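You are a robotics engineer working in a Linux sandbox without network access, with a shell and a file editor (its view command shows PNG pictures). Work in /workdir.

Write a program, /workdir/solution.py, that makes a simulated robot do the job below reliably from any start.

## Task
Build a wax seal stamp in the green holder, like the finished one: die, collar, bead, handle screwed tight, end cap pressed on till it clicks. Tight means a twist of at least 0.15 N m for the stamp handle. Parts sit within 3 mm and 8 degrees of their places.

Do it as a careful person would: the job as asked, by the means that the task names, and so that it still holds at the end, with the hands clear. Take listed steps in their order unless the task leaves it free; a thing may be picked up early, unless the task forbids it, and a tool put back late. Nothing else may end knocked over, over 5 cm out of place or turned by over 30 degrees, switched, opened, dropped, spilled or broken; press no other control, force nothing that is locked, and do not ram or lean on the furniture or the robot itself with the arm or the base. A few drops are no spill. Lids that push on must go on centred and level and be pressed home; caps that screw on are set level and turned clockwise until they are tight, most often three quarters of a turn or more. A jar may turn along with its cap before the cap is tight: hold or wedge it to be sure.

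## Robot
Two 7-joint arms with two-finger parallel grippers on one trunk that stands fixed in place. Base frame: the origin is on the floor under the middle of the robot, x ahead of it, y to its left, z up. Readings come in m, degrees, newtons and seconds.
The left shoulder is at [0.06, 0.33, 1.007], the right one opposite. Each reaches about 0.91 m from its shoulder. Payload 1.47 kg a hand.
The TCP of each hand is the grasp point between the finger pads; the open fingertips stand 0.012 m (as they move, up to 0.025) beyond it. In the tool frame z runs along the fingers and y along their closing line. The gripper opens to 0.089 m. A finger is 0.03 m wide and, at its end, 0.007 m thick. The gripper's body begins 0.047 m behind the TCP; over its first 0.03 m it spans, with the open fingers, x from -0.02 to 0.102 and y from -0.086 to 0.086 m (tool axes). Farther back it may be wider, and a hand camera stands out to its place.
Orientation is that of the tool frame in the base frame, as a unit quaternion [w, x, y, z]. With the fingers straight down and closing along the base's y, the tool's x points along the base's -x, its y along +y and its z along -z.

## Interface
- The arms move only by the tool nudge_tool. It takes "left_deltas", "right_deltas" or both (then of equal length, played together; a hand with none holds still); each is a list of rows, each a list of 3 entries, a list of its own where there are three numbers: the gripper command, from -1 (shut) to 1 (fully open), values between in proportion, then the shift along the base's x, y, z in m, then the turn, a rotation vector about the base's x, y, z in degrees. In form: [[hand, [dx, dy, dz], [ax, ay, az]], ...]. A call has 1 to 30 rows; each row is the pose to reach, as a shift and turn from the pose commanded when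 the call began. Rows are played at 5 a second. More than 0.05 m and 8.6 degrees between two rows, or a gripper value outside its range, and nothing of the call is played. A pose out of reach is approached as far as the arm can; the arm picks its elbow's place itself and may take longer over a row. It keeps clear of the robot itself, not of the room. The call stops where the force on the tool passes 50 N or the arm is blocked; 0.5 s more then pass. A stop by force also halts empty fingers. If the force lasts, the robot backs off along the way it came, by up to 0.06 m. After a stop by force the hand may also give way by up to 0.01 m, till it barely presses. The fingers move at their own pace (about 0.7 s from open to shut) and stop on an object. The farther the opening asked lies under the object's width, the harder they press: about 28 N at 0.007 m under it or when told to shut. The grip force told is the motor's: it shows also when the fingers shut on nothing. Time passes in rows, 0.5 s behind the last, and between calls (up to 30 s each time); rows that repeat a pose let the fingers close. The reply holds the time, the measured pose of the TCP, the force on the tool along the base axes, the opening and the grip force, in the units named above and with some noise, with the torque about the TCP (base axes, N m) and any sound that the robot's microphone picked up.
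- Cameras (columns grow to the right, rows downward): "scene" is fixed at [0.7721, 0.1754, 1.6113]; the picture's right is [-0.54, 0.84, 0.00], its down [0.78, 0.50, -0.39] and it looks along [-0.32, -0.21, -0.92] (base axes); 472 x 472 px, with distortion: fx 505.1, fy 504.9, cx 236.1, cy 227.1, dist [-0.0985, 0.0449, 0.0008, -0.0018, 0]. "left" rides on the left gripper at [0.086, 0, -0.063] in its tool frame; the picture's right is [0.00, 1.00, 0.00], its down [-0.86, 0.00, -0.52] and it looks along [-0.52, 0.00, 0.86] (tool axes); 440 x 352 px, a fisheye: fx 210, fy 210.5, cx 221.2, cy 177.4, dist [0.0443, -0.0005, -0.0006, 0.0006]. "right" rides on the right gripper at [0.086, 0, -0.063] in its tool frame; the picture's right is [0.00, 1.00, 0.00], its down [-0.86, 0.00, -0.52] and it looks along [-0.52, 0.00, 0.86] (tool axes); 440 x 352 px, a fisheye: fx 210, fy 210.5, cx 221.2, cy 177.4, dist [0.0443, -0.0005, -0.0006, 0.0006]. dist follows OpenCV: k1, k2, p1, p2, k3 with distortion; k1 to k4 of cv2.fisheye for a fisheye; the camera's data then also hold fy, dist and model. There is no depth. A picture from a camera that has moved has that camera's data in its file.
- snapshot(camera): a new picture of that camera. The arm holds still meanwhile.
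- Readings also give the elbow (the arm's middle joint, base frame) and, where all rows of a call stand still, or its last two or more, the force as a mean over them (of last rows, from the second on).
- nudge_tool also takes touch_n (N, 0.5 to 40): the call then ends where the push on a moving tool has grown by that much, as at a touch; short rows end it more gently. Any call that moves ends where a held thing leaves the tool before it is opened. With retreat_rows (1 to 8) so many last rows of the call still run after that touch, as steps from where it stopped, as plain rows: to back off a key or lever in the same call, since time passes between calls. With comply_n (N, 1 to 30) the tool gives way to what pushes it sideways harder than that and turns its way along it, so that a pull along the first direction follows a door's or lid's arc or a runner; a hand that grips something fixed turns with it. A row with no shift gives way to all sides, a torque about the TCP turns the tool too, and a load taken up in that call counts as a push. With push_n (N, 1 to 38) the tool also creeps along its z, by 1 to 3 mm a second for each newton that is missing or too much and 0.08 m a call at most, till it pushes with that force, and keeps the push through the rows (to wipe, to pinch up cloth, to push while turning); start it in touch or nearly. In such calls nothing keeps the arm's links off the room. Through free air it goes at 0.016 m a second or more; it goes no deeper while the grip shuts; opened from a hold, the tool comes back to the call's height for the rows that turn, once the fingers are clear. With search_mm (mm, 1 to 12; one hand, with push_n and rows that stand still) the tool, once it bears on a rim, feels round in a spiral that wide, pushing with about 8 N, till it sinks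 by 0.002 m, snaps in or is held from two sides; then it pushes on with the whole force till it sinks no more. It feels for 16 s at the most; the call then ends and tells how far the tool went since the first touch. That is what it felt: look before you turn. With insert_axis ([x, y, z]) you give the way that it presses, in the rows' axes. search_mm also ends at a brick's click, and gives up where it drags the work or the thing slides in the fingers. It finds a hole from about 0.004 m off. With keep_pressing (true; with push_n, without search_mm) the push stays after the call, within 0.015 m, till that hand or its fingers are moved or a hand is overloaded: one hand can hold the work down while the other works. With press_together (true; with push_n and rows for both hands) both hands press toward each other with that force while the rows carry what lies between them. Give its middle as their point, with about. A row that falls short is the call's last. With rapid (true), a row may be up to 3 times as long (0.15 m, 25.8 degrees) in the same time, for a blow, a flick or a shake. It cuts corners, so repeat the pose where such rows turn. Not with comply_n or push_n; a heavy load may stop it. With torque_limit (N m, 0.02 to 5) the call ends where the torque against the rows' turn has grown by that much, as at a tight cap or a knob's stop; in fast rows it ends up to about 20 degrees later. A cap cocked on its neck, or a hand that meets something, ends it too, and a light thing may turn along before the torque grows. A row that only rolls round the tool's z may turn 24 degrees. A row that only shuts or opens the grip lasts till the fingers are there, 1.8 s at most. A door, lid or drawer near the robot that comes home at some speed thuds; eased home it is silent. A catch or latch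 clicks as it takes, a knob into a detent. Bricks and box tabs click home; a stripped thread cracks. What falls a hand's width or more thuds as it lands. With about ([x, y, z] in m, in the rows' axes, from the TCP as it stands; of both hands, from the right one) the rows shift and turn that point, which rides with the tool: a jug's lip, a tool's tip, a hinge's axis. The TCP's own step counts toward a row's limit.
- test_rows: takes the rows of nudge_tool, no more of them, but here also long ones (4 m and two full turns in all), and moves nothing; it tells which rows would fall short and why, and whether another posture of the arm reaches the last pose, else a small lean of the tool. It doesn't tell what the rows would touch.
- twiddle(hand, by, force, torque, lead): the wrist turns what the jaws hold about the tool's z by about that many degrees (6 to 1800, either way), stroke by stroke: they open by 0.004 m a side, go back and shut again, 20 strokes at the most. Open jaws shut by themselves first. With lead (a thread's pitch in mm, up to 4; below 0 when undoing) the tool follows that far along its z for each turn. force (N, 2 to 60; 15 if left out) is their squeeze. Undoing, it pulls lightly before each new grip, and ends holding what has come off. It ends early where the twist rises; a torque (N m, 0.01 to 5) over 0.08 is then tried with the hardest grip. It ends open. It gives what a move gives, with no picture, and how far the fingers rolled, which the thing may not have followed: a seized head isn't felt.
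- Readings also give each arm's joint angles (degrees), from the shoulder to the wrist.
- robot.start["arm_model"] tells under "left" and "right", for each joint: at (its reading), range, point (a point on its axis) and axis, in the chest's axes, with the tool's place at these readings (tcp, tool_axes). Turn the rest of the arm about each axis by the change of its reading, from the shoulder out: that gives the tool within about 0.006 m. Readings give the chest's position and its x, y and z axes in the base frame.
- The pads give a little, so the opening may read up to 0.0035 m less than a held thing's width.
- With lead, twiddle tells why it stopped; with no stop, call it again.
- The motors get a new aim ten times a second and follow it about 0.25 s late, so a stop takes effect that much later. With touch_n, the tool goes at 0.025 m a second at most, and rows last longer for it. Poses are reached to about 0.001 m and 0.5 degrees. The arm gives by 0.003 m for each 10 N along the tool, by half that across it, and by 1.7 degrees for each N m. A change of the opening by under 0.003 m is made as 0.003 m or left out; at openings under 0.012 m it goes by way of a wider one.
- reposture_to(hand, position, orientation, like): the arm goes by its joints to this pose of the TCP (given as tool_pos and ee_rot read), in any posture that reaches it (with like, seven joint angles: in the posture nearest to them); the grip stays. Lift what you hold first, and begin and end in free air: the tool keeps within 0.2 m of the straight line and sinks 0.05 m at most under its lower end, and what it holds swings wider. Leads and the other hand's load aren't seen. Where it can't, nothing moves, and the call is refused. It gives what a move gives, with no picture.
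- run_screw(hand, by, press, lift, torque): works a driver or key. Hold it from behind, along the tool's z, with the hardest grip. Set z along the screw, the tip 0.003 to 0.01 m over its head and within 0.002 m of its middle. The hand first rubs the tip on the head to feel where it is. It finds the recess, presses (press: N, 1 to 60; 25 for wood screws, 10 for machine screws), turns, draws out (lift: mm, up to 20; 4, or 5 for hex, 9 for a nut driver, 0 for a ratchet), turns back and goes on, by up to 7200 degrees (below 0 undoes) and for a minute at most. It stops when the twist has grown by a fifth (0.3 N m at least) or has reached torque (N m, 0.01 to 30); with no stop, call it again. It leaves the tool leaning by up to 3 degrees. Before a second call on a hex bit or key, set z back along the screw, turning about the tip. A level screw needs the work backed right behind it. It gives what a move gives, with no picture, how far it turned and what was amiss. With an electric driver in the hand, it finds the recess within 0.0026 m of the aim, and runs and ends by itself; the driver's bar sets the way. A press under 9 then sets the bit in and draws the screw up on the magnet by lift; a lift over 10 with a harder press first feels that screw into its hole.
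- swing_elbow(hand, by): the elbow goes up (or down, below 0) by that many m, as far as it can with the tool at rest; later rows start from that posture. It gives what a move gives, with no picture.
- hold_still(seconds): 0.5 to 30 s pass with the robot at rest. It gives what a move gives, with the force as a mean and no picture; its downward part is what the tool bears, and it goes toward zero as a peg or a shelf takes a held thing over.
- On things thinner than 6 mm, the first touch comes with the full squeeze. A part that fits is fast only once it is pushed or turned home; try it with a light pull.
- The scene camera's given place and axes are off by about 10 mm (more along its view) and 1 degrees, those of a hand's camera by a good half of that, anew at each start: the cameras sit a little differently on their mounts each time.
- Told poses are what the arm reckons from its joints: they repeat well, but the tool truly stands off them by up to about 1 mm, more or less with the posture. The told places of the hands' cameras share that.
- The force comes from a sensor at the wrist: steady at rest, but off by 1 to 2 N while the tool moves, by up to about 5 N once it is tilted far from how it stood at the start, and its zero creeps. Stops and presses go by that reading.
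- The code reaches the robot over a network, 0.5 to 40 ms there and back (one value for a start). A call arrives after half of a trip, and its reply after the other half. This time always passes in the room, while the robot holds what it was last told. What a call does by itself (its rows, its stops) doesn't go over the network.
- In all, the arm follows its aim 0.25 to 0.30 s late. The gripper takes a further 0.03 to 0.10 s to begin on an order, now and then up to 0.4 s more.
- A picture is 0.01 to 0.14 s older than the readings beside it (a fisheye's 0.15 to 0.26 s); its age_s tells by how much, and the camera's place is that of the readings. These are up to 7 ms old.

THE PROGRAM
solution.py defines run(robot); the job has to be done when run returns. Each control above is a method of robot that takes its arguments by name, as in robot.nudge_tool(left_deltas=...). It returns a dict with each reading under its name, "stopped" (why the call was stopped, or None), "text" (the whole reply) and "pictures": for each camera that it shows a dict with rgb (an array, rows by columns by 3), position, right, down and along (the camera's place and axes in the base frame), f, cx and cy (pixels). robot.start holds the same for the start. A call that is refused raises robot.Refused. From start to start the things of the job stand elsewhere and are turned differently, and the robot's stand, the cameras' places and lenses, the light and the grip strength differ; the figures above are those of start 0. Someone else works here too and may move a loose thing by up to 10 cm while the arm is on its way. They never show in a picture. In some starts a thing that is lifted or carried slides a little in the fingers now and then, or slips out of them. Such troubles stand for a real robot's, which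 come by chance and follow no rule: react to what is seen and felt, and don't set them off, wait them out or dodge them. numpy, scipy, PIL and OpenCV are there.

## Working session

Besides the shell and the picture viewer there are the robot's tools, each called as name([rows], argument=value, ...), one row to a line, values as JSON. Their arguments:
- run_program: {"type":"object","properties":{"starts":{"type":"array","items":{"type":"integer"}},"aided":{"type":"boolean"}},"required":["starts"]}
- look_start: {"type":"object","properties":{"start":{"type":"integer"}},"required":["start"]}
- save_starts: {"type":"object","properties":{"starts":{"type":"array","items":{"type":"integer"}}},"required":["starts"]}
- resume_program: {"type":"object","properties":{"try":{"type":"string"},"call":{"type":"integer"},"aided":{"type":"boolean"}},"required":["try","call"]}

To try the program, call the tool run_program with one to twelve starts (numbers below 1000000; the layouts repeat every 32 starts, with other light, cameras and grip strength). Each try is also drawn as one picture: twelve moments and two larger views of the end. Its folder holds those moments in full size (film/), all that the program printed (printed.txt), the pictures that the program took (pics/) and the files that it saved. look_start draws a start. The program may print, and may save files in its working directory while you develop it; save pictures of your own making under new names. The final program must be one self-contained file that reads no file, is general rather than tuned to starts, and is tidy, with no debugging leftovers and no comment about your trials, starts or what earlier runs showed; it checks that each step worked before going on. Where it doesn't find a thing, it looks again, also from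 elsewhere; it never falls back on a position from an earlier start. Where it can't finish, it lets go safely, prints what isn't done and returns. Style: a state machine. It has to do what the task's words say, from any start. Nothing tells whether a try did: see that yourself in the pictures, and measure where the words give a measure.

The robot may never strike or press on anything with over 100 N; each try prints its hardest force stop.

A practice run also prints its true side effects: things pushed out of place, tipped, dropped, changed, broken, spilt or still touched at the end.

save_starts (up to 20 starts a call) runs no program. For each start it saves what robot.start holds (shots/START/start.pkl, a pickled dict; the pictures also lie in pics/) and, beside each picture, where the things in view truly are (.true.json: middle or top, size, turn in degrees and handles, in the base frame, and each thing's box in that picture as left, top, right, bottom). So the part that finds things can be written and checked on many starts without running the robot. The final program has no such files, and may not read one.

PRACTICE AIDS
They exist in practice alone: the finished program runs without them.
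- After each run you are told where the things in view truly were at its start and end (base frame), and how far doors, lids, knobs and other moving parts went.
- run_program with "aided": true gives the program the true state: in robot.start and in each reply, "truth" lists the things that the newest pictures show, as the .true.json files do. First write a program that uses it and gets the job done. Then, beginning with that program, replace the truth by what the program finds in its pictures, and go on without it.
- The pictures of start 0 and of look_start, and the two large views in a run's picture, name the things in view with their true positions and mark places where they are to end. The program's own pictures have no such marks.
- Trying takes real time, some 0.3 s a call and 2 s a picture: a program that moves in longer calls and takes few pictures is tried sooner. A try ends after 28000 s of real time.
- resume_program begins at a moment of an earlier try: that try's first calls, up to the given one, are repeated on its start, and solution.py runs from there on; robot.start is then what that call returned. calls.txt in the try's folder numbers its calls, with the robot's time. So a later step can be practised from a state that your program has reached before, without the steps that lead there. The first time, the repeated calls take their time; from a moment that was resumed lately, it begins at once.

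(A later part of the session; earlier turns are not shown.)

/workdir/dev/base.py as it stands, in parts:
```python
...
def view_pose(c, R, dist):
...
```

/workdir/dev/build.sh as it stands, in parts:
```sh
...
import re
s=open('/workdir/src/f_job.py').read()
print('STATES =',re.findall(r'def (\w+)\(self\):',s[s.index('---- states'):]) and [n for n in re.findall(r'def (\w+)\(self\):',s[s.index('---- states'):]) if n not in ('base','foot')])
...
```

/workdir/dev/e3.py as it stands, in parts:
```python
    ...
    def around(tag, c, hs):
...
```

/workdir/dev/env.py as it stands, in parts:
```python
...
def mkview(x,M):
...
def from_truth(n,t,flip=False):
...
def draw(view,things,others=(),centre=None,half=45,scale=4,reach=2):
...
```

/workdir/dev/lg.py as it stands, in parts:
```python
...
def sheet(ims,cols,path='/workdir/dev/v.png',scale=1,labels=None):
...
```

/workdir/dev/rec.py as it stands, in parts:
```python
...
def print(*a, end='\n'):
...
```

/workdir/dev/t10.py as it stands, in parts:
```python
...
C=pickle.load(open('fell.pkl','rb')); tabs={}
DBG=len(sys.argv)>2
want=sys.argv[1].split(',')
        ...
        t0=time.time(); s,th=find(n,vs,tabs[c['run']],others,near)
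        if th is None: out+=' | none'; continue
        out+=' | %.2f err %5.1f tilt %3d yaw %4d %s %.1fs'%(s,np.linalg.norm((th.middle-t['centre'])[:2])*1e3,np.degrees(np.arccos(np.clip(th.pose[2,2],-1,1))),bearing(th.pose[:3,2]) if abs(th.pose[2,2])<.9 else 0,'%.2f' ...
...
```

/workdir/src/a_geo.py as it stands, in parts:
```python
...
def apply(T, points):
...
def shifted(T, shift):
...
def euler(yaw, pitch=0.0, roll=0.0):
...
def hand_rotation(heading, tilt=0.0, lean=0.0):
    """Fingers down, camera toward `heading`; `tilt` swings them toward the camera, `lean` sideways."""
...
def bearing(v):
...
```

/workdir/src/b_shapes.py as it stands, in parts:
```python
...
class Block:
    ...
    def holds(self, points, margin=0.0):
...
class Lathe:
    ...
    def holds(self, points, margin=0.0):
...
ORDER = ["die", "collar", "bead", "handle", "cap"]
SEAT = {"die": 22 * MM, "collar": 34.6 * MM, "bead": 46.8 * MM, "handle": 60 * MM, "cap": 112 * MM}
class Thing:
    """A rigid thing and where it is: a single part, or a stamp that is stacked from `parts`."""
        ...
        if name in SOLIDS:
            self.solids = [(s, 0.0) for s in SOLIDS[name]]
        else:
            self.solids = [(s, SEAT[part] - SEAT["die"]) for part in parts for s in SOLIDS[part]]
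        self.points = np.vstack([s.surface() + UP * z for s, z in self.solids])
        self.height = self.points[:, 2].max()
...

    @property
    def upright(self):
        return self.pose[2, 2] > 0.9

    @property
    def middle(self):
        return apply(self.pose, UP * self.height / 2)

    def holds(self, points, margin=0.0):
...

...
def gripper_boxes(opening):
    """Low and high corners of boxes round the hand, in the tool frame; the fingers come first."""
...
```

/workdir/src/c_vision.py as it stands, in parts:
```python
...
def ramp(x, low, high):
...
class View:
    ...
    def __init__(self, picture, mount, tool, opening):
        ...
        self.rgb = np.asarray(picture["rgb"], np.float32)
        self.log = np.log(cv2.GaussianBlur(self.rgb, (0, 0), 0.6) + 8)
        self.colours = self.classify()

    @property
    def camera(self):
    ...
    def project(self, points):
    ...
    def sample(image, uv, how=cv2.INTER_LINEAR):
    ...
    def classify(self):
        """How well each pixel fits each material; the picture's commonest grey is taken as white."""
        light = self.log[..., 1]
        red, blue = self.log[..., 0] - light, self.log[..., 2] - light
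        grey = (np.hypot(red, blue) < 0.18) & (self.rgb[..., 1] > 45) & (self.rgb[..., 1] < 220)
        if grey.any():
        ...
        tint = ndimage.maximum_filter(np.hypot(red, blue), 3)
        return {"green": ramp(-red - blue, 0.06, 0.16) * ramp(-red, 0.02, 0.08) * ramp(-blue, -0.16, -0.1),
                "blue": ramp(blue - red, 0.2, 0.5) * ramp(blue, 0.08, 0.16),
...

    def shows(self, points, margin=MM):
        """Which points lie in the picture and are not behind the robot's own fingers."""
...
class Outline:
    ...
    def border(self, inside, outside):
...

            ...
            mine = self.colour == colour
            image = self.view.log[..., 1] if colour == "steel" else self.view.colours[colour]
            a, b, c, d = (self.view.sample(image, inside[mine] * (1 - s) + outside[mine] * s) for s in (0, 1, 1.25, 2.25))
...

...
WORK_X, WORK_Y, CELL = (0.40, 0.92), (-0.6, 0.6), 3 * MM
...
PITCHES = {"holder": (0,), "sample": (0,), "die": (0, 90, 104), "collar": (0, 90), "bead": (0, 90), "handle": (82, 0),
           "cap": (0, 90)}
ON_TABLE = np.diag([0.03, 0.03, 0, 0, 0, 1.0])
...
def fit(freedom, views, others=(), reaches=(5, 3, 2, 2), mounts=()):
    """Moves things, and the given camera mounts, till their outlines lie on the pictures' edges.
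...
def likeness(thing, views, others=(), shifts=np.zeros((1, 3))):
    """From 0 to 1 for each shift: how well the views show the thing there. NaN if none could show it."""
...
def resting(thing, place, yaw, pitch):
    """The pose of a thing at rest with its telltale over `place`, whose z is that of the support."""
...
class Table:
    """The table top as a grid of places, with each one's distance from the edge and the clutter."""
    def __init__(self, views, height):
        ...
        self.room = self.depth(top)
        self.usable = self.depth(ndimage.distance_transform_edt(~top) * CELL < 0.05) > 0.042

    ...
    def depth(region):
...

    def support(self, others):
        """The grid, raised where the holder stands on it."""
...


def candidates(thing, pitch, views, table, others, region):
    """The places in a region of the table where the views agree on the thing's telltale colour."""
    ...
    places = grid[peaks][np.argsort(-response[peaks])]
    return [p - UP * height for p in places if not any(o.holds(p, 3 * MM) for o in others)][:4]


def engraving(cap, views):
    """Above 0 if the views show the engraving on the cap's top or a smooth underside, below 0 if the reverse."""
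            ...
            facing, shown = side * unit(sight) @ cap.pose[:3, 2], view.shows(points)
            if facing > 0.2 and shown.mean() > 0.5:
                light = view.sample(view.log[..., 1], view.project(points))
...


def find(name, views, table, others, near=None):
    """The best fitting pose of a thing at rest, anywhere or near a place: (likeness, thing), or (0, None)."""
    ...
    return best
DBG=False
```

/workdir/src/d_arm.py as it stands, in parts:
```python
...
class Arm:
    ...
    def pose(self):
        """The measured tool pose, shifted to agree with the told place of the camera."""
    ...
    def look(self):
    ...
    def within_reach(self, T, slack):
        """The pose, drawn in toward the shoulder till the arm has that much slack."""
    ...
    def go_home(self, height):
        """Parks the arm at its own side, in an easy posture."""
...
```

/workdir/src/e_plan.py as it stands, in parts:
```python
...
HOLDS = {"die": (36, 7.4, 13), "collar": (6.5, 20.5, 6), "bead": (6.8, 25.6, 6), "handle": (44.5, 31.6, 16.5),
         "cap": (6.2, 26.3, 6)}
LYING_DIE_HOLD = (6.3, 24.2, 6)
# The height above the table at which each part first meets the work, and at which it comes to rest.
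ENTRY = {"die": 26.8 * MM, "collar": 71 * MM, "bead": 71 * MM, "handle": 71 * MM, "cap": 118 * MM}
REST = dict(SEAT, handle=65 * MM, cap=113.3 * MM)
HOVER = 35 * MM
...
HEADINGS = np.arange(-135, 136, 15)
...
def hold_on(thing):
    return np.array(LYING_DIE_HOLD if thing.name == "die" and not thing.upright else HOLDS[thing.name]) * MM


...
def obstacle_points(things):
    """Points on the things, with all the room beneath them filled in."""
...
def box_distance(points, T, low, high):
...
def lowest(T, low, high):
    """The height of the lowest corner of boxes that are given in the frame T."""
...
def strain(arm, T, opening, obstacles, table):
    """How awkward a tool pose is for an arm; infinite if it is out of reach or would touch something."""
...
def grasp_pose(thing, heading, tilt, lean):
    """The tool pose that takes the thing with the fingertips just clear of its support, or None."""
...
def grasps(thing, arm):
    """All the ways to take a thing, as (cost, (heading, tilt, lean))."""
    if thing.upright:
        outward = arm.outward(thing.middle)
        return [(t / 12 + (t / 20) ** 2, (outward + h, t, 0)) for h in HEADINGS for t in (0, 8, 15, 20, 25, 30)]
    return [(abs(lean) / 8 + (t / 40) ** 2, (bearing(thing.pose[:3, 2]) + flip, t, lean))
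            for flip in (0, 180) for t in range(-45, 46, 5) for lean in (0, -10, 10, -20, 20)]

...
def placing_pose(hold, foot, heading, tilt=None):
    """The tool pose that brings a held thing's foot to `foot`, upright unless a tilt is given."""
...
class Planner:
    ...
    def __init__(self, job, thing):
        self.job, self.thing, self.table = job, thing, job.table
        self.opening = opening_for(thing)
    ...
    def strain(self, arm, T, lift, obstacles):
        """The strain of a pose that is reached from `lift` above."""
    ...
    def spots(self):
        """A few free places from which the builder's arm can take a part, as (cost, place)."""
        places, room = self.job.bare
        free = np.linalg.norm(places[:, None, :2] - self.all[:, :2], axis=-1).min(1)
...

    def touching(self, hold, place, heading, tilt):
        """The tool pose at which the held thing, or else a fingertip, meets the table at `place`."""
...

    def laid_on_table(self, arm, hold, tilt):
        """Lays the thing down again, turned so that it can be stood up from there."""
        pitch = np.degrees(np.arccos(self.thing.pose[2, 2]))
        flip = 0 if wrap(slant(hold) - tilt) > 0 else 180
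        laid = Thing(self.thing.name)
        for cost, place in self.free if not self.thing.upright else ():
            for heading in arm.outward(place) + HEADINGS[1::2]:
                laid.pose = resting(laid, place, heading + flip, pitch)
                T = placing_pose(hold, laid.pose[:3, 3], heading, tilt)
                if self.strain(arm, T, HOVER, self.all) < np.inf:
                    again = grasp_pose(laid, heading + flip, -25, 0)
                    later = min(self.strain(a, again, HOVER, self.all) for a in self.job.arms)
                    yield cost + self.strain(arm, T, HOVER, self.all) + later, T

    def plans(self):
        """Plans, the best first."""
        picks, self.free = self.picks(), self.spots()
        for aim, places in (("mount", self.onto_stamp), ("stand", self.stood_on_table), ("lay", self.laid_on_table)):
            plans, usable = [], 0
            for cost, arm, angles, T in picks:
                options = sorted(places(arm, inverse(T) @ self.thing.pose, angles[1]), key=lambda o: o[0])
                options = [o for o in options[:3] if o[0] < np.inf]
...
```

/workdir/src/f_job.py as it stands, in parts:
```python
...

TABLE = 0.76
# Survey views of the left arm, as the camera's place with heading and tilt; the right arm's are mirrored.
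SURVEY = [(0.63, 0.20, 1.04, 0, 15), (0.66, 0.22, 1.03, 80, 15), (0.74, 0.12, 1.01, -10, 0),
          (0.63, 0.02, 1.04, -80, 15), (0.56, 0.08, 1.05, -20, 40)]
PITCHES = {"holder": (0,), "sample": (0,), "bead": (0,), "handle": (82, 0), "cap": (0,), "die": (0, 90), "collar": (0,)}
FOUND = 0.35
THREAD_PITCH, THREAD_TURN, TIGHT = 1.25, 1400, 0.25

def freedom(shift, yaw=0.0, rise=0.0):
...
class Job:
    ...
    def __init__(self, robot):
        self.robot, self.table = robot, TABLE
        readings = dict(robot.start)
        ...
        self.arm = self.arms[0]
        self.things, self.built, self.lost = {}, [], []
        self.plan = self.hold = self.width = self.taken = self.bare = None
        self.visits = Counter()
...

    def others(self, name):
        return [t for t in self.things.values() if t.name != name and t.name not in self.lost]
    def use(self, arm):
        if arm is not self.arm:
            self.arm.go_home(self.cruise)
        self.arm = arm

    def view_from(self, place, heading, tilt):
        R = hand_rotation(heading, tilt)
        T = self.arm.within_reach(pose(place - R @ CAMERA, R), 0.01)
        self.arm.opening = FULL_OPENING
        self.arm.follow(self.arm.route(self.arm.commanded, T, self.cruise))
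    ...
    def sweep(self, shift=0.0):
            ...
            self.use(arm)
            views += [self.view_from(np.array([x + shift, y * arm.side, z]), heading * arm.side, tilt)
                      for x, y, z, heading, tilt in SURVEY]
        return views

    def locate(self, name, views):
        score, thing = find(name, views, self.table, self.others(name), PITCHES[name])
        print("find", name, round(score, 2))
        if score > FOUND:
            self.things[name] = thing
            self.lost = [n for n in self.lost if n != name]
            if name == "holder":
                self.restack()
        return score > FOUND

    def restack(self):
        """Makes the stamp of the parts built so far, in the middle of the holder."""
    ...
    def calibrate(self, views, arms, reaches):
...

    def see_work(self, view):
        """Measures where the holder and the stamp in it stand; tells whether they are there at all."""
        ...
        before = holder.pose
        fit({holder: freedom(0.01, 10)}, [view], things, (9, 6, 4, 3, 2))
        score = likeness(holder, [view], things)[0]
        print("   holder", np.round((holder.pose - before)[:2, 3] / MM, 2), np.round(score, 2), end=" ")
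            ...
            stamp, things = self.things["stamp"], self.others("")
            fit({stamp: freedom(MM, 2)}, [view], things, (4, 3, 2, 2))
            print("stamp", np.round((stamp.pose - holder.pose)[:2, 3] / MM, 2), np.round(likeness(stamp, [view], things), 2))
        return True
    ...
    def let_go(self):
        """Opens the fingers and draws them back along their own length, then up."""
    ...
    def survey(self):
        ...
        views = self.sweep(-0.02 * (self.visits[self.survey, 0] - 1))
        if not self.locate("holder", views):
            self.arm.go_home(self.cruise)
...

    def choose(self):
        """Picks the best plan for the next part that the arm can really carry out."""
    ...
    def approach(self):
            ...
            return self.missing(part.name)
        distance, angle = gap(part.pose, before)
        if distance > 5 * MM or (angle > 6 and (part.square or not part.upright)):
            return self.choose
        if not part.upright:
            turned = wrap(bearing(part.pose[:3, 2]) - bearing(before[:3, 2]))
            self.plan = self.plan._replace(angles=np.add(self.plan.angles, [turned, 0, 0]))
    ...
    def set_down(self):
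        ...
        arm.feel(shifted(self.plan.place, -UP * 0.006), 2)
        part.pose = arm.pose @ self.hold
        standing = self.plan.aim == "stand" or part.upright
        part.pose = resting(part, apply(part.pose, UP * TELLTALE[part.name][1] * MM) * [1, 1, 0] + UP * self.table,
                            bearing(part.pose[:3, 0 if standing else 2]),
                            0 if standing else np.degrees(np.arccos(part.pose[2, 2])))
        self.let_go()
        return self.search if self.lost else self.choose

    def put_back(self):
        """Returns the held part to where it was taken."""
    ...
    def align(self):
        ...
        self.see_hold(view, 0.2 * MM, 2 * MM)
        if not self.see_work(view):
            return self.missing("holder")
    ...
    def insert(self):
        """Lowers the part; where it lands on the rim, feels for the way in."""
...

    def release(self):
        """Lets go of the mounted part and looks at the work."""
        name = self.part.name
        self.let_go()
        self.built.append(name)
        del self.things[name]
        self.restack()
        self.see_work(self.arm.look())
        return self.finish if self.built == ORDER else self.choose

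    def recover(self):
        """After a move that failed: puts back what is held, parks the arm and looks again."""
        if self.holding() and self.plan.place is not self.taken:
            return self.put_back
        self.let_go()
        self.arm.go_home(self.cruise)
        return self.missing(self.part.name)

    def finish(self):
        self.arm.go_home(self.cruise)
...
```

```bash
cd /workdir/dev; cat > t11.py <<'E'
from env import *
C=pickle.load(open('fell.pkl','rb')); tabs={}; ims=[];L=[]
for i in (0,11,19,25):
    c=C[i]; n=c['name']; t=c['truth'][n]
    if c['run'] not in tabs: tabs[c['run']]=Table([mkview(x,c['mounts']) for x in c['survey']],0.76)
    V=[mkview(x,c['mounts']) for x in c['views']]; T=tabs[c['run']]
    others=[from_truth(m,tt) for m,tt in c['truth'].items() if m in TELLTALE and m!=n and tt['centre'][2]>0.7]
    vs=V[:2] if i!=19 else V[2:]
    print(i,[((p-t['centre'])[:2]*1e3).round() for p in candidates(Thing(n),90,vs,T,others,T.usable)])
    for v in vs[:2]:
        ims.append(draw(v,[],centre=np.array(t['centre']),half=36,scale=3)); L.append(i)
        v.rgb=np.dstack([v.colours['steel']*255]*3); ims.append(draw(v,[],centre=np.array(t['centre']),half=36,scale=3)); L.append(i)
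sheet(ims,8,labels=L)
E
python3 t11.py
```

```text
0 [array([164., -74.]), array([ 35., 208.]), array([-10., 289.]), array([ 53., 265.])]
11 [array([225.,  -2.]), array([ 228., -194.]), array([228., -77.]), array([225., -44.])]
19 [array([-1., -4.]), array([197., 248.]), array([  98., -259.]), array([ 119., -226.])]
25 [array([-1., -1.]), array([212., -67.]), array([215., -37.]), array([215., -25.])]
```

View /workdir/dev/v.png

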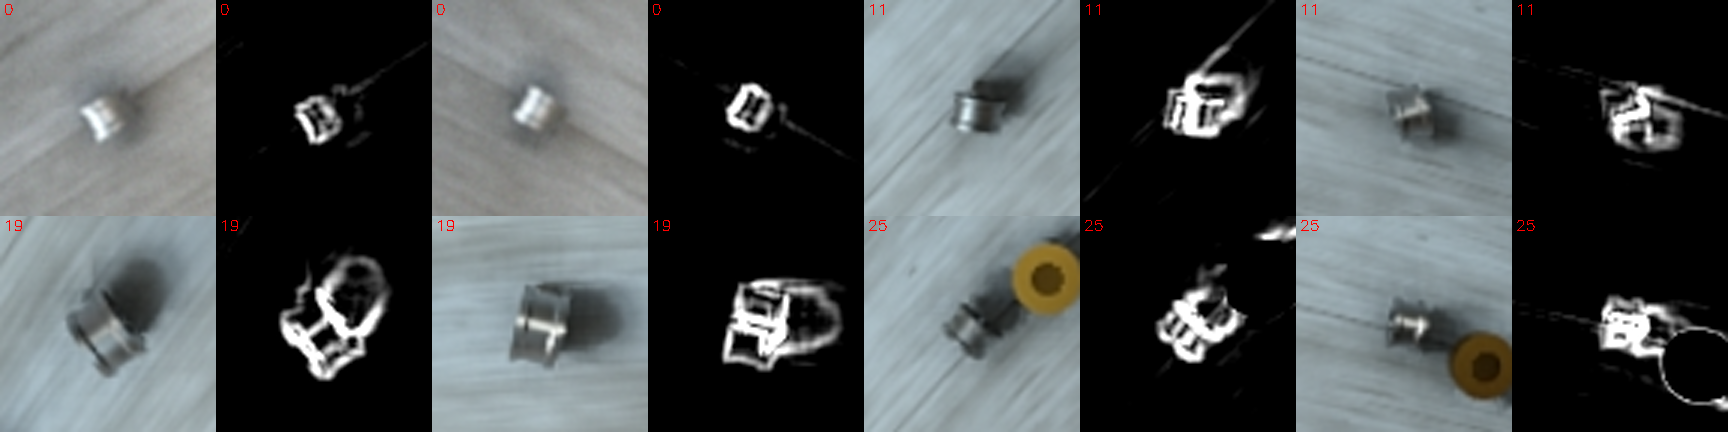

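```bash
cd /workdir; python3 - <<'E'
p='src/c_vision.py'; s=open(p).read()
s=s.replace("* CELL < 0.05) > 0.042","* CELL < 0.05) > 0.058")
s=s.replace("for o in others)][:4]","for o in others)][:5]")
a=s.index('def find(name'); b=s.index('DBG=False')
s=s[:a]+'''def settle(name, pitch, place, views, others):
    """Turns and shifts a thing that rests near a place till it fits the views best: (likeness, thing)."""
    ticks = np.arange(-6, 7) * {"holder": 2.5, "collar": 1.0}.get(name, 1.3) * MM
    shifts = np.array([[x, y, 0] for x in ticks for y in ticks])
    thing, trials, fits = Thing(name), [], [(0.0, 0, None)]
    for yaw in range(0, (360 if thing.height > 0.02 else 180) if pitch else 90 if thing.square else 1, 10):
        thing.pose = resting(thing, place, yaw, pitch)
        scores = np.nan_to_num(likeness(thing, views[:3], others, shifts))
        trials.append((scores.max(), yaw, shifted(thing.pose, shifts[scores.argmax()])))
    for score, yaw, thing.pose in sorted(trials)[-3 if name == "collar" else -1:]:
        if score > 0.15:
            fit({thing: ON_TABLE}, views, others, reaches=(1.5, 1.5) if name == "collar" else (4, 3, 2))
            if not any(o.holds(apply(thing.pose, thing.points), -3 * MM).any() for o in others):
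                fits.append((np.nan_to_num(likeness(thing, views, others)[0]), yaw + 1, thing.pose))
    score, _, thing.pose = max(fits)
    return score, thing


def find(name, views, table, others, region):
    """The best fitting pose of a thing at rest in a region of the table: (likeness, thing)."""
    found = [(0.0, None)]
    for pitch in PITCHES[name]:
        for place in candidates(Thing(name), pitch, views, table, others, region):
            close = sorted((v for v in views if v.shows(place[None] + UP * 0.01, 8 * MM)[0]),
                           key=lambda v: np.linalg.norm(v.camera[:3, 3] - place))
            if len(close) > 1:
                found.append(settle(name, pitch, place, close[:5], others))
    score, thing = max(found, key=lambda f: f[0])
    if name == "cap" and score and engraving(thing, views) < 0:
        thing.pose = thing.pose @ pose(UP * thing.height, euler(0, 180))
    return score, thing
'''+s[b:]
s=s.replace('''    def support(self, others):''','''    def around(self, place, radius):
        return self.usable & (np.linalg.norm((self.grid - place)[..., :2], axis=-1) < radius)

    def support(self, others):''')
open(p,'w').write(s)
E
cd dev; sed -i "s/for vs,near in .*/T=tabs[c['run']]\n    for vs,near in ((V[:2],T.around(np.array(t['centre']),0.2)),(V[2:],T.around(np.array(t['centre']),0.04))):/; s/if th is None/if not s/" t10.py; sed -i 's/^        T=tabs/    T=tabs/' t10.py;  (python3 t10.py collar > a.txt &  python3 t10.py cap 1 > b.txt; wait); cat a.txt; awk '/rough/{printf "%s %s %s %s; ", $2,$3,$4,$5; next}{print ""; print}' b.txt
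```

```text
 0 collar  90   88 | 0.59 err 186.5 tilt  90 yaw   90  1.4s | 0.44 err   2.3 tilt  89 yaw    0  0.7s
 4 collar 180  161 | 0.79 err   1.9 tilt   0 yaw    0  1.0s | 0.71 err   1.4 tilt   0 yaw    0  0.7s
 8 collar 180  -60 | 0.82 err   0.9 tilt   0 yaw    0  1.0s | 0.73 err   0.5 tilt   0 yaw    0  0.7s
11 collar  90   34 | 0.57 err 118.2 tilt  90 yaw   98  1.2s | 0.59 err   0.7 tilt  90 yaw  124  0.7s
13 collar  90  177 | 0.75 err   0.6 tilt  89 yaw   87  1.3s | 0.64 err   0.9 tilt  89 yaw   87  0.7s
15 collar  90 -168 | 0.66 err   1.3 tilt  90 yaw  103  1.1s | 0.64 err   0.6 tilt  89 yaw  104  0.7s
17 collar  90   12 | 0.68 err   4.1 tilt  90 yaw   15  1.1s | 0.68 err   0.9 tilt  89 yaw  102  0.7s
19 collar  90  162 | 0.68 err   4.1 tilt  89 yaw  166  0.9s | 0.39 err   1.9 tilt  90 yaw   94  0.7s
21 collar  90   12 | 0.71 err   3.5 tilt  90 yaw    6  0.9s | 0.63 err   1.4 tilt  89 yaw  103  0.7s
23 collar  90   12 | 0.64 err   5.0 tilt  90 yaw   14  0.8s | 0.70 err   0.9 tilt  89 yaw  103  0.7s
25 collar  90    3 | 0.61 err   2.2 tilt  90 yaw   93  0.6s | 0.62 err   1.6 tilt  89 yaw   96  0.7s
28 collar   0   30 | 0.88 err   0.8 tilt   0 yaw    0  1.1s | 0.86 err   0.8 tilt   0 yaw    0  0.8s

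 2 cap  90  -32 | 0.67 err   0.6 tilt  90 yaw -120 0.00 0.8s | 0.75 err   0.5 tilt  90 yaw   58 0.00 0.6s

 6 cap  90  -54 | 0.85 err   1.5 tilt  90 yaw -141 0.01 0.4s | 0.81 err   1.8 tilt  90 yaw -143 0.48 0.6s

10 cap  90   58 | 0.68 err   0.7 tilt  90 yaw  146 0.00 0.4s | 0.56 err   0.8 tilt  90 yaw  -30 0.06 0.6s

24 cap 180  168 | 0.90 err   0.6 tilt 180 yaw    0 0.64 0.4s | 0.89 err   1.4 tilt 179 yaw    0 1.70 0.6s

26 cap   0   70 | 0.88 err   0.5 tilt   0 yaw    0 0.84 0.4s | 0.86 err   0.7 tilt   0 yaw    0 2.95 0.5s
```

```bash
cd /workdir/dev; cat > t11.py <<'E'
from env import *
C=pickle.load(open('fell.pkl','rb')); tabs={}; ims=[];L=[]
for i in (0,11,19,0):
    c=C[i]; n=c['name']; t=c['truth'][n]
    if c['run'] not in tabs: tabs[c['run']]=Table([mkview(x,c['mounts']) for x in c['survey']],0.76)
    V=[mkview(x,c['mounts']) for x in c['views']]; T=tabs[c['run']]
    others=[from_truth(m,tt) for m,tt in c['truth'].items() if m in TELLTALE and m!=n and tt['centre'][2]>0.7]
    vs,r=(V[:2],.2) if len(ims)<4 else (V[2:],.04)
    s,th=find(n,vs,T,others,T.around(np.array(t['centre']),r)); print(i,th.middle,{m:tt['centre'][:2] for m,tt in c['truth'].items() if m in TELLTALE})
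    for v in vs: ims.append(draw(v,[th],half=27,scale=4)); L.append(i)
sheet(ims,5,labels=L)
E
python3 t11.py | cut -c1-250
```

```text
0 [ 0.8  -0.42  0.77] {'holder': [0.668, -0.024], 'die': [0.647, 0.084], 'collar': [0.629, -0.349], 'bead': [0.616, 0.153], 'handle': [0.68, -0.13], 'cap': [0.686, 0.134], 'sample': [0.69, -0.215]}
11 [0.62 0.31 0.77] {'holder': [0.687, 0.004], 'die': [0.527, -0.162], 'collar': [0.571, 0.209], 'bead': [0.627, 0.333], 'handle': [0.571, 0.012], 'cap': [0.52, 0.031], 'sample': [0.64, -0.165]}
19 [0.55 0.29 0.77] {'holder': [0.687, 0.004], 'die': [0.527, -0.162], 'collar': [0.545, 0.295], 'bead': [0.551, 0.369], 'handle': [0.571, 0.012], 'cap': [0.52, 0.031], 'sample': [0.64, -0.165]}
0 [ 0.63 -0.35  0.77] {'holder': [0.668, -0.024], 'die': [0.647, 0.084], 'collar': [0.629, -0.349], 'bead': [0.616, 0.153], 'handle': [0.68, -0.13], 'cap': [0.686, 0.134], 'sample': [0.69, -0.215]}
```

View /workdir/dev/v.png

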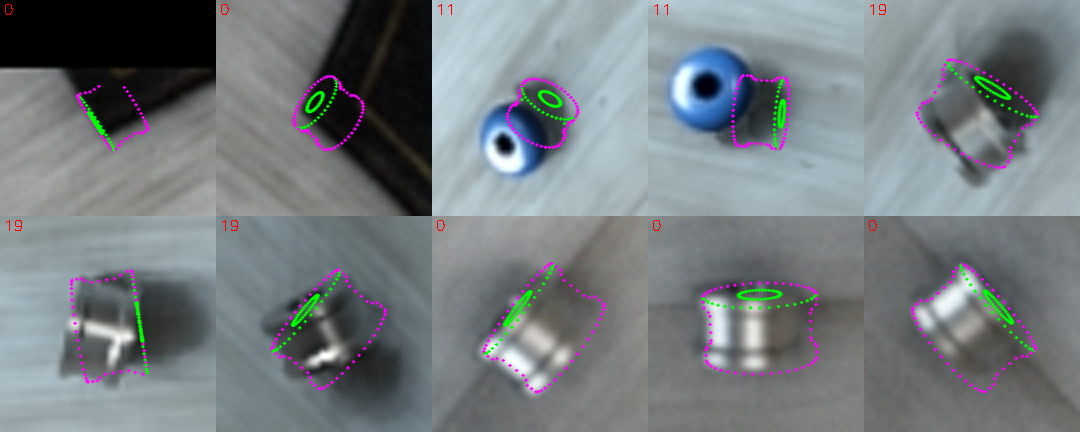

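```bash
cd /workdir; python3 - <<'E'
p='src/c_vision.py'; s=open(p).read()
s=s.replace('''                fits.append((np.nan_to_num(likeness(thing, views, others)[0]), yaw + 1, thing.pose))
''','''                score = np.nan_to_num(likeness(thing, views, others)[0]) * (glitter(thing, views) if name == "collar" else 1)
                fits.append((score, yaw + 1, thing.pose))
''')
s=s.replace('''def settle(''','''def glitter(thing, views):
    """From 0 to 1: whether the thing's middle is as bright and restless as steel, unlike a shadow or a dark corner."""
    core = apply(thing.pose, thing.points) * 0.5 + thing.middle * 0.5
    busy = np.mean([v.sample(v.colours["steel"], v.project(core)).mean() for v in views])
    light = np.mean([np.percentile(v.sample(v.light, v.project(core)), 80) for v in views])
    if DBG: print('      glitter',thing.middle*1e3,thing.upright,round(float(busy),2),round(float(light),2),round(float(likeness(thing,views)[0]),2))
    return ramp(busy, 0.1, 0.3) * ramp(light, -1.0, -0.6)


def settle(''')
s=s.replace('''        self.log = np.log(cv2.GaussianBlur(self.rgb, (0, 0), 0.6) + 8)
        self.colours = self.classify()
''','''        self.light, self.colours = self.classify()
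''')
s=s.replace('''        light = self.log[..., 1]
        red, blue = self.log[..., 0] - light, self.log[..., 2] - light
''','''        log = np.log(cv2.GaussianBlur(self.rgb, (0, 0), 0.6) + 8)
        red, light, blue = log[..., 0] - log[..., 1], log[..., 1].copy(), log[..., 2] - log[..., 1]
''')
s=s.replace('''"""How well each pixel fits each material; the picture's commonest grey is taken as white."""''','''"""Each pixel's log brightness and how well it fits each material; the commonest grey is taken as white."""''')
s=s.replace('''        return {"green"''','''        return light, {
                "green"''')
s=s.replace("view.log[..., 1]","view.light")
open(p,'w').write(s)
E
cd dev; sed -i 's/^DBG=len(sys.argv)>2/DBG=len(sys.argv)>2/; s/^    out=.%2d/    print("   T",np.array(t["centre"])*1e3) if DBG else 0\n&/' t10.py; python3 t10.py collar 1 | awk '/glitter/{if ($NF>0.33) print; next}{print}' | cut -c1-110 | head -70
```

```text
   T [ 629. -349.  770.]
 0 collar  90   88 | 0.45 err   1.2 tilt  89 yaw  175  1.5s | 0.44 err   2.3 tilt  89 yaw    0  0.7s
   T [640. 219. 766.]
 4 collar 180  161 | 0.79 err   1.9 tilt   0 yaw    0  1.0s | 0.71 err   1.4 tilt   0 yaw    0  0.7s
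   T [613. 220. 766.]
 8 collar 180  -60 | 0.82 err   0.9 tilt   0 yaw    0  1.0s | 0.73 err   0.5 tilt   0 yaw    0  0.7s
   T [571. 209. 770.]
11 collar  90   34 | 0.45 err  10.4 tilt  90 yaw   13  1.2s | 0.59 err   0.7 tilt  90 yaw  124  0.7s
   T [545. 275. 770.]
13 collar  90  177 | 0.75 err   0.6 tilt  89 yaw   87  1.3s | 0.64 err   0.9 tilt  89 yaw   87  0.7s
   T [556. 258. 770.]
15 collar  90 -168 | 0.66 err   1.3 tilt  90 yaw  103  1.1s | 0.64 err   0.6 tilt  89 yaw  104  0.7s
   T [541. 256. 770.]
17 collar  90   12 | 0.68 err   4.1 tilt  90 yaw   15  1.0s | 0.68 err   0.9 tilt  89 yaw  102  0.7s
   T [545. 295. 770.]
19 collar  90  162 | 0.68 err   4.1 tilt  89 yaw  166  0.8s | 0.39 err   1.9 tilt  90 yaw   94  0.7s
   T [571. 262. 770.]
21 collar  90   12 | 0.71 err   3.5 tilt  90 yaw    6  0.9s | 0.63 err   1.4 tilt  89 yaw  103  0.7s
   T [568. 257. 770.]
23 collar  90   12 | 0.64 err   5.0 tilt  90 yaw   14  0.9s | 0.70 err   0.9 tilt  89 yaw  103  0.7s
   T [584. 190. 770.]
25 collar  90    3 | 0.61 err   2.2 tilt  90 yaw   93  0.7s | 0.62 err   1.6 tilt  89 yaw   96  0.7s
   T [ 625. -305.  766.]
28 collar   0   30 | 0.88 err   0.8 tilt   0 yaw    0  1.2s | 0.86 err   0.8 tilt   0 yaw    0  0.9s
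```

```bash
cd /workdir/dev; sed -i 's/^DBG=len(sys.argv)>2/import env; DBG=env.DBG=len(sys.argv)>2/' t10.py; python3 t10.py cap 1 | awk '/rough/{printf "%s %s %s %s; ", $2,$3,$4,$5; next}/ T /{next}{print ""; print}' | cut -c1-250; python3 t10.py collar 1 | awk '/glitter/{if ($NF>0.4) print $(NF-3),$(NF-2),$(NF-1),$NF, $2,$3,$4; next}/ T /{print}' | uniq | head -50 | paste - - -
```

```text
-1 0.21 0.23 0.03; 1 0.21 0.23 0.03; 
 2 cap  90  -32 | 0.67 err   0.6 tilt  90 yaw -120 0.00 0.9s | 0.75 err   0.5 tilt  90 yaw   58 0.00 0.6s
-1 0.21 0.26 0.034; -1 0.3 0.26 0.032; 1 0.21 0.26 0.032; 1 0.3 0.26 0.033; -1 0.47 0.2 0.059; -1 0.35 0.18 0.046; -1 0.57 0.2 0.071; 1 0.47 0.2 0.064; 1 0.35 0.18 0.048; 1 0.57 0.2 0.075; 
 6 cap  90  -54 | 0.85 err   1.5 tilt  90 yaw -141 0.01 0.4s | 0.81 err   1.8 tilt  90 yaw -143 0.48 0.5s
-1 0.23 0.17 0.086; 1 0.23 0.17 0.091; 
10 cap  90   58 | 0.68 err   0.7 tilt  90 yaw  146 0.00 0.4s | 0.56 err   0.8 tilt  90 yaw  -30 0.06 0.5s
1 0.98 0.25 0.009; 1 0.98 0.25 0.009; -1 0.98 0.25 0.009; -1 0.98 0.25 0.009; 1 0.97 0.17 0.007; 1 0.97 0.17 0.007; 1 0.98 0.25 0.014; -1 0.97 0.17 0.007; -1 0.97 0.17 0.007; -1 0.98 0.25 0.013; 
24 cap 180  168 | 0.90 err   0.6 tilt 180 yaw    0 0.64 0.4s | 0.89 err   1.4 tilt 179 yaw    0 1.70 0.5s
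1 0.97 0.25 0.066; 1 0.98 0.24 0.053; 1 0.97 0.25 0.066; 1 0.98 0.24 0.053; 1 0.93 0.17 0.089; 1 1.0 0.16 0.114; 1 0.94 0.17 0.094; 1 0.93 0.17 0.089; 1 1.0 0.16 0.114; 1 0.94 0.17 0.094; 
26 cap   0   70 | 0.88 err   0.5 tilt   0 yaw    0 0.84 0.4s | 0.86 err   0.7 tilt   0 yaw    0 2.95 0.5s
   T [ 629. -349.  770.]	False 0.4 -1.9 0.58 [ 800.91 -425.89	False 0.56 -1.81 0.59 [ 799.97 -423.11
False 0.55 -1.84 0.59 [ 800.15 -423.13	False 0.28 0.24 0.49 [ 628.1 -349.77	False 0.36 0.18 0.43 [ 627.62 -350.04
False 0.34 0.17 0.44 [ 627.11 -350.27	   T [640. 219. 766.]	True 0.9 -0.04 0.79 [641.8 218.38 766.05]
False 0.79 0.04 0.45 [644.05 216.9 770.5	False 0.76 -0.01 0.56 [638.96 216.99 770.5	False 0.85 0.01 0.53 [643.83 217.78 770.5
False 0.01 -0.15 0.43 [673.54 40.08 791.5	True 0.8 -0.22 0.71 [641.07 218.11 766.05]	False 0.55 -0.19 0.5 [643.46 215.15 770.5
False 0.57 -0.21 0.54 [641.89 214.42 770.5	False 0.57 -0.21 0.57 [641.73 214.35 770.5	   T [613. 220. 766.]
True 0.88 -0.14 0.82 [613.35 220.81 766.05]	False 0.79 -0.11 0.54 [613.73 218.09 770.5	False 0.76 -0.1 0.57 [613.57 217.8 770.5
False 0.76 -0.11 0.57 [613.01 217.67 770.5	True 0.67 -0.25 0.73 [613.12 220.5 766.05]	False 0.59 -0.28 0.43 [614.61 218.17 770.5
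False 0.57 -0.29 0.45 [614.35 217.79 770.5	False 0.47 -0.16 0.49 [617.41 220.19 770.5	   T [571. 209. 770.]
True 0.63 -0.42 0.42 [569.67 204.15 766.05]	False 0.43 -0.68 0.56 [566. 199.88 770.5	False 0.49 -0.69 0.55 [565.6 200.64 770.5
False 0.41 -0.69 0.54 [565.82 199.2 770.5	False 0.26 -0.9 0.57 [623.74 314.74 770.5	False 0.77 -0.23 0.49 [570.48 205.58 770.5
False 0.67 0.09 0.56 [570.58 208.68 770.5	False 0.66 0.09 0.59 [570.43 208.62 770.5	   T [545. 275. 770.]
True 0.82 -0.36 0.63 [545.21 273.36 766.05]	False 0.75 -0.27 0.65 [542.15 271.57 770.5	False 0.78 -0.26 0.74 [545.21 274.38 770.5
False 0.78 -0.25 0.75 [545.23 274.46 770.5	False 0.23 -0.88 0.57 [616.3 319.21 770.5	False 0.24 -0.88 0.56 [615.54 319.59 770.5
False 0.55 -0.23 0.64 [545.24 273.74 770.5	False 0.55 -0.31 0.63 [544.92 274.06 770.5	False 0.55 -0.3 0.64 [544.95 274.12 770.5
   T [556. 258. 770.]	True 0.81 -0.17 0.52 [555.86 255.5 766.05]	False 0.79 -0.2 0.66 [555.43 259.11 770.5
False 0.79 -0.2 0.66 [555.54 259.1 770.5	False 0.88 -0.48 0.61 [552.58 255.27 770.5	
```

```bash
cd /workdir; python3 - <<'E'
import re
p='src/c_vision.py'; s=open(p).read()
s=re.sub(r' *if DBG: .*\n','',s).replace('DBG=False\n','')
s=s.replace("if facing > 0.2 and shown.mean() > 0.5:","if facing > 0.35 and shown.mean() > 0.4:")
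s=s.replace('''    score, thing = max(found, key=lambda f: f[0])
    if name == "cap" and score and engraving(thing, views) < 0:
        thing.pose = thing.pose @ pose(UP * thing.height, euler(0, 180))
    return score, thing
''','''    return max(found, key=lambda f: f[0])
''')
a=s.index('def engraving('); b=s.index('def glitter(')
s=s[:a]+'''def reversed_cap(cap, view):
    """Whether the view shows the smooth underside where the cap's engraved top should be, or the other way round."""
    top = (view.camera[:3, 3] - cap.middle) @ cap.pose[:3, 2] > 0
    angle = np.linspace(0, 2 * np.pi, 48)[:, None]
    ring = np.dstack([np.cos(angle), np.sin(angle), 0 * angle]) * np.arange(7.5, 11.1, 0.5)[:, None] * MM
    points = apply(cap.pose, ring + UP * cap.height * top)
    light = view.sample(view.light, view.project(points))
    rough = np.median(np.abs(light - ndimage.uniform_filter(light, (5, 8))))
    print("   rough", round(float(rough), 3))
    return (rough > 0.03) != top


'''+s[b:]
s=s.replace('''        self.usable = self.depth(ndimage.distance_transform_edt(~top) * CELL < 0.05) > 0.058
''','''        self.usable = self.depth(ndimage.distance_transform_edt(~top) * CELL < 0.05) > 0.058
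        roomy = self.room[::6, ::6] > 0.035
        self.bare = self.grid[::6, ::6][roomy], self.room[::6, ::6][roomy]
''')
open(p,'w').write(s)

p='src/b_shapes.py'; s=open(p).read()
s=s.replace('''    @property
    def middle(self):
        return apply(self.pose, UP''','''    @property
    def inverted(self):
        return self.pose[2, 2] < -0.9

    @property
    def middle(self):
        return apply(self.pose, UP''')
open(p,'w').write(s)

p='src/e_plan.py'; s=open(p).read()
s=s.replace('''LYING_DIE_HOLD = (6.3, 24.2, 6)
''','''LYING_DIE_HOLD, INVERTED_CAP_HOLD = (6.3, 24.2, 6), (1.5, 26.3, 6)
''')
s=s.replace('''    return np.array(LYING_DIE_HOLD if thing.name == "die" and not thing.upright else HOLDS[thing.name]) * MM
''','''    if thing.name == "die" and not thing.upright:
        return np.array(LYING_DIE_HOLD) * MM
    return np.array(INVERTED_CAP_HOLD if thing.inverted else HOLDS[thing.name]) * MM
''')
s=s.replace('''    if thing.upright:
        outward = arm.outward(thing.middle)
        return [(t / 12 + (t / 20) ** 2, (outward + h, t, 0)) for h in HEADINGS for t in (0, 8, 15, 20, 25, 30)]
''','''    if thing.upright or thing.inverted:
        tilts = (0, 8, 15, 20, 25, 30) if thing.upright else (-22, 0, 15, 30)
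        return [(t / 12 + (t / 20) ** 2, (arm.outward(thing.middle) + h, t, 0)) for h in HEADINGS for t in tilts]
''')
s=s.replace("self.job, self.thing, self.table = job, thing, job.table","self.job, self.thing, self.table = job, thing, job.table.height")
s=s.replace("places, room = self.job.bare","places, room = self.job.table.bare")
a=s.index('    def touching('); b=s.index('    def plans(self)')
s=s[:a]+'''    def laid_on_table(self, arm, hold, tilt):
        """Lays the thing on its side, placed and turned so that it can be stood up from there."""
        tilt += 84 if self.thing.inverted and tilt < 0 else 0
        laid = Thing(self.thing.name)
        for cost, place in self.free if not self.thing.upright else ():
            for heading in arm.outward(place) + HEADINGS[1::2]:
                T = self.touching(hold, place, heading, tilt)
                laid.pose = T @ hold
                if self.strain(arm, T, HOVER, self.all) < np.inf:
                    again = grasp_pose(laid, heading if laid.inverted else bearing(laid.pose[:3, 2]),
                                       -25 if laid.name == "handle" else -22 if laid.inverted else 0, 0)
                    later = np.inf if again is None else min(self.strain(a, again, HOVER, self.all) for a in self.job.arms)
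                    yield cost + self.strain(arm, T, HOVER, self.all) + later + 20 * laid.inverted, T

    def touching(self, hold, place, heading, tilt):
        """The tool pose at which the held thing, or else a fingertip, meets the table at `place`."""
        T = placing_pose(hold @ pose(UP * self.thing.height / 2), place, heading, tilt)
        fingers = gripper_boxes(hold_on(self.thing)[1])[:, :4]
        return shifted(T, UP * (self.table - min(apply(T @ hold, self.thing.points)[:, 2].min(), lowest(T, *fingers))))

'''+s[b:]
open(p,'w').write(s)

p='src/f_job.py'; s=open(p).read()
s=re.sub(r'PITCHES = .*\n','',s)
s=s.replace("self.robot, self.table = robot, TABLE","self.robot = robot")
s=s.replace("self.things, self.built, self.lost = {}, [], []","self.things, self.built, self.lost, self.decoys = {}, [], [], []")
s=s.replace("self.plan = self.hold = self.width = self.taken = self.bare = None","self.table = self.plan = self.hold = self.width = self.taken = None")
s=s.replace('''    @property
    def cruise(self):
        return self.table + 0.175

''','')
s=s.replace("self.cruise","CRUISE").replace("self.table","TABLE").replace("TABLE = self.plan =","self.table = self.plan =")
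s=s.replace("TABLE = 0.76\n","TABLE = 0.76\nCRUISE = TABLE + 0.175\n")
s=s.replace('''    def locate(self, name, views):
        score, thing = find(name, views, TABLE, self.others(name), PITCHES[name])
        print("find", name, round(score, 2))
        if score > FOUND:
            self.things[name] = thing
            self.lost = [n for n in self.lost if n != name]
            if name == "holder":
                self.restack()
        return score > FOUND
''','''    def circle(self, place, heights, offset, turns):
        """Views of a place from several sides, each from the lowest height that keeps the hand clear."""
        self.use(self.nearest(place))
        obstacles, views = obstacle_points(self.things.values()), []
        for heading in self.arm.outward(place) + np.array(turns):
            for height in heights:
                T = self.view_pose(place * [1, 1, 0] + euler(heading) @ [offset, 0, TABLE + height], heading, 10)
                if box_distance(obstacles, T, *gripper_boxes(FULL_OPENING)) > 0.025:
                    break
            views.append(self.view_from(T))
        return views

    def locate(self, name, views, region):
        """Takes the best match in a region of the table for the thing's pose, if it is good enough."""
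        others = [t for t in self.others(name) if (name, t.name) != ("holder", "stamp")]
        for place in self.decoys:
            region = region & ~self.table.around(place, 0.015)
        score, thing = find(name, views, self.table, others, region)
        print("   find", name, round(score, 2), thing and (thing.middle.round(3), thing.pose[:3, 2].round(2)))
        if score > FOUND:
            self.things[name] = thing
            self.restack()
        return score > FOUND

    def on_seat(self, name, height, views):
        """The part, if the views show it on the stamp's axis with its foot at that height."""
        base = self.things.get("stamp", self.things["holder"])
        part = Thing(name, pose(base.pose[:3, 3] * [1, 1, 0] + UP * (TABLE + height), base.pose[:3, :3]))
        fit({part: freedom(0.7 * MM, 2)}, views, self.others(name), (3, 2))
        score = likeness(part, views, self.others(name))[0]
        print("   seat", name, round(score, 2))
        return part if score > SEATED else None
''')
s=s.replace("FOUND = 0.35\n","FOUND, SEATED = 0.35, 0.4\n")
s=s.replace('''    def view_from(self, place, heading, tilt):
        R = hand_rotation(heading, tilt)
        T = self.arm.within_reach(pose(place - R @ CAMERA, R), 0.01)
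''','''    def view_pose(self, eye, heading, tilt):
        R = hand_rotation(heading, tilt)
        return self.arm.within_reach(pose(eye - R @ CAMERA, R), 0.01)

    def view_from(self, T):
''')
s=s.replace('''            views += [self.view_from(np.array([x + shift, y * arm.side, z]), heading * arm.side, tilt)
''','''            views += [self.view_from(self.view_pose(np.array([x + shift, y * arm.side, z]), heading * arm.side, tilt))
''')
s=s.replace('''    @property
    def builder(self):
        return min(self.arms, key=lambda arm: np.linalg.norm(arm.shoulder - self.things["holder"].middle))
''','''    @property
    def builder(self):
        return self.nearest(self.things["holder"].middle)
''')
s=s.replace('''    def others(self, name):''','''    def nearest(self, place):
        return min(self.arms, key=lambda arm: np.linalg.norm(arm.shoulder - place) - 0.001 * (arm is self.arm))

    def others(self, name):''')
a=s.index('        if not self.locate("holder", views):'); b=s.index('    def choose(self)')
s=s[:a]+'''        self.table = Table(views, TABLE)
        if not self.locate("holder", views, self.table.usable):
            self.arm.go_home(CRUISE)
            return self.survey
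        self.calibrate(views, self.arms, (14, 10, 6, 4))
        self.table = Table(views, TABLE)
        for name in ("sample", "bead", "handle", "cap", "die", "collar"):
            if not self.locate(name, views, self.table.usable):
                self.lost.append(name)
            if name == "handle":
                self.calibrate(views, self.arms, (5, 3, 2))
        for arm in sorted(self.arms, key=lambda arm: arm is self.builder):
            self.calibrate([v for v in views if v.mount is arm.mount], [arm], (4, 3, 2, 2))
        return self.search if self.lost else self.choose

    def search(self):
        """Looks for a lost thing: from above where it was last, then over the whole table."""
        name = self.lost[0]
        if name in self.things:
            place = self.things[name].middle
            views = self.circle(place, [0.25], 0.06, (-50, 0, 50))
            if name in ORDER[1:] and name == self.part.name and gap(pose(place), self.things["holder"].pose)[0] < 0.15:
                part = self.see_work(views) and self.on_seat(name, REST[name], views)
                if part:
                    self.things[name] = part
                    self.lost.remove(name)
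                    return self.choose if name in ("handle", "cap") else self.record
            if self.locate(name, views, self.table.around(place, 0.15)):
                return self.inspect
        views = self.sweep(0.025 * (self.visits[self.search, len(self.built)] % 3 - 1))
        return self.inspect if self.locate(name, views, self.table.usable) else self.search

    def inspect(self):
        """Looks closely at a thing that was just found or put down, to see how it lies."""
        name = self.lost[0]
        place = self.things[name].middle
        views = self.circle(place, np.arange(0.16, 0.27, 0.02), 0.06, (-60, 0, 60))
        if self.locate(name, views, self.table.around(place, 0.06)):
            self.lost.remove(name)
            self.decoys.clear()
        else:
            self.decoys.append(place)
        return self.search if self.lost else self.choose

'''+s[b:]
s=s.replace('''        distance, angle = gap(part.pose, before)
        if distance > 5 * MM or (angle > 6 and (part.square or not part.upright)):
            return self.choose
        if not part.upright:
''','''        if part.name == "cap" and reversed_cap(part, view):
            part.pose = part.pose @ pose(UP * part.height, euler(0, 180))
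            return self.choose
        distance, angle = gap(part.pose, before)
        lying = not (part.upright or part.inverted)
        if distance > 5 * MM or (angle > 6 and (part.square or lying)):
            return self.choose
        if lying:
''')
a=s.index('        part.pose = arm.pose @ self.hold\n        standing'); b=s.index('    def put_back(self)')
s=s[:a]+'''        part.pose = arm.pose @ self.hold
        self.let_go()
        self.lost.insert(0, part.name)
        return self.inspect

'''+s[b:]
s=s.replace("def see_work(self, view):","def see_work(self, views):").replace("fit({holder: freedom(0.01, 10)}, [view],","fit({holder: freedom(0.01, 10)}, views,").replace("likeness(holder, [view], things)","likeness(holder, views, things)").replace("fit({stamp: freedom(MM, 2)}, [view],","fit({stamp: freedom(MM, 2)}, views,").replace("likeness(stamp, [view], things)","likeness(stamp, views, things)").replace("self.see_work(view)","self.see_work([view])")
a=s.index('    def release(self)'); b=s.index('    def recover(self)')
s=s[:a]+'''    def release(self):
        """Lets go of the mounted part and looks whether it sits in its place."""
        part = self.part
        part.pose = self.arm.pose @ self.hold
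        self.let_go()
        views = [self.arm.look()]
        self.lost.append(part.name)
        if self.see_work(views) and self.on_seat(part.name, SEAT[part.name], views):
            self.lost.remove(part.name)
            return self.record
        return self.search

    def record(self):
        """Counts the part as built."""
        self.built.append(self.things.pop(self.part.name).name)
        self.restack()
        return self.finish if self.built == ORDER else self.choose

'''+s[b:]
open(p,'w').write(s)
E
grep -n "self.table\|TABLE" src/f_job.py | head -40; python3 - <<'E'
import pickle,numpy as np
log=pickle.load(open('/workdir/runs/016_start13/log.pkl','rb'))
for i,(n,kw,r) in enumerate(log):
    if n=='nudge_tool' and i>30:
        d=kw.get('left_deltas')
        if d and 'left_tool_pos' in r:
            prev=[x[2] for x in log[:i] if 'left_tool_pos' in x[2]][-1]
            e=np.array(r['left_tool_pos'])-prev['left_tool_pos']-d[-1][1]
            if np.linalg.norm(e)>0.004 and not r['stopped']: print(i,r['left_tool_pos'],e.round(3),r['left_joint angles'],[k+str(r[k]) for k in r if not k.startswith(('left_','right','chest','text','truth'))]); break
E
```

```text
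4:TABLE = 0.76
5:CRUISE = TABLE + 0.175
26:        self.table = self.plan = self.hold = self.width = self.taken = None
54:        return (self.arm.pose @ self.hold)[2, 3] - TABLE
90:                T = self.view_pose(place * [1, 1, 0] + euler(heading) @ [offset, 0, TABLE + height], heading, 10)
100:            region = region & ~self.table.around(place, 0.015)
101:        score, thing = find(name, views, self.table, others, region)
111:        part = Thing(name, pose(base.pose[:3, 3] * [1, 1, 0] + UP * (TABLE + height), base.pose[:3, :3]))
124:        fit({t: ON_TABLE for t in things if t.name != "sample"}, views, things, reaches, [a.mount for a in arms])
161:                       lowest(T, *hand) - TABLE, lowest(T @ hold, *load) - TABLE) > 0.011 for T in poses):
179:        return placing_pose(self.hold, axis + UP * (TABLE + height), heading)
211:        self.table = Table(views, TABLE)
212:        if not self.locate("holder", views, self.table.usable):
216:        self.table = Table(views, TABLE)
218:            if not self.locate(name, views, self.table.usable):
238:            if self.locate(name, views, self.table.around(place, 0.15)):
241:        return self.inspect if self.locate(name, views, self.table.usable) else self.search
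248:        if self.locate(name, views, self.table.around(place, 0.06)):
64 [0.6009, 0.318, 0.9345] [-0.005  0.01   0.082] [36.5, 75.3, -100.5, 70.5, -100.1, -94.5, 175.4] ['stoppedNone', 'clock163.5', 'left hand out of reach, approached as far as the arm canrow 10 (row 10: joint 6, 7 at its end (1 is at the shoulder); short by 0.004 m and 6.0 degrees)', "left joints allow a turn about the tool's z of[360.0, 0.0]"]
```

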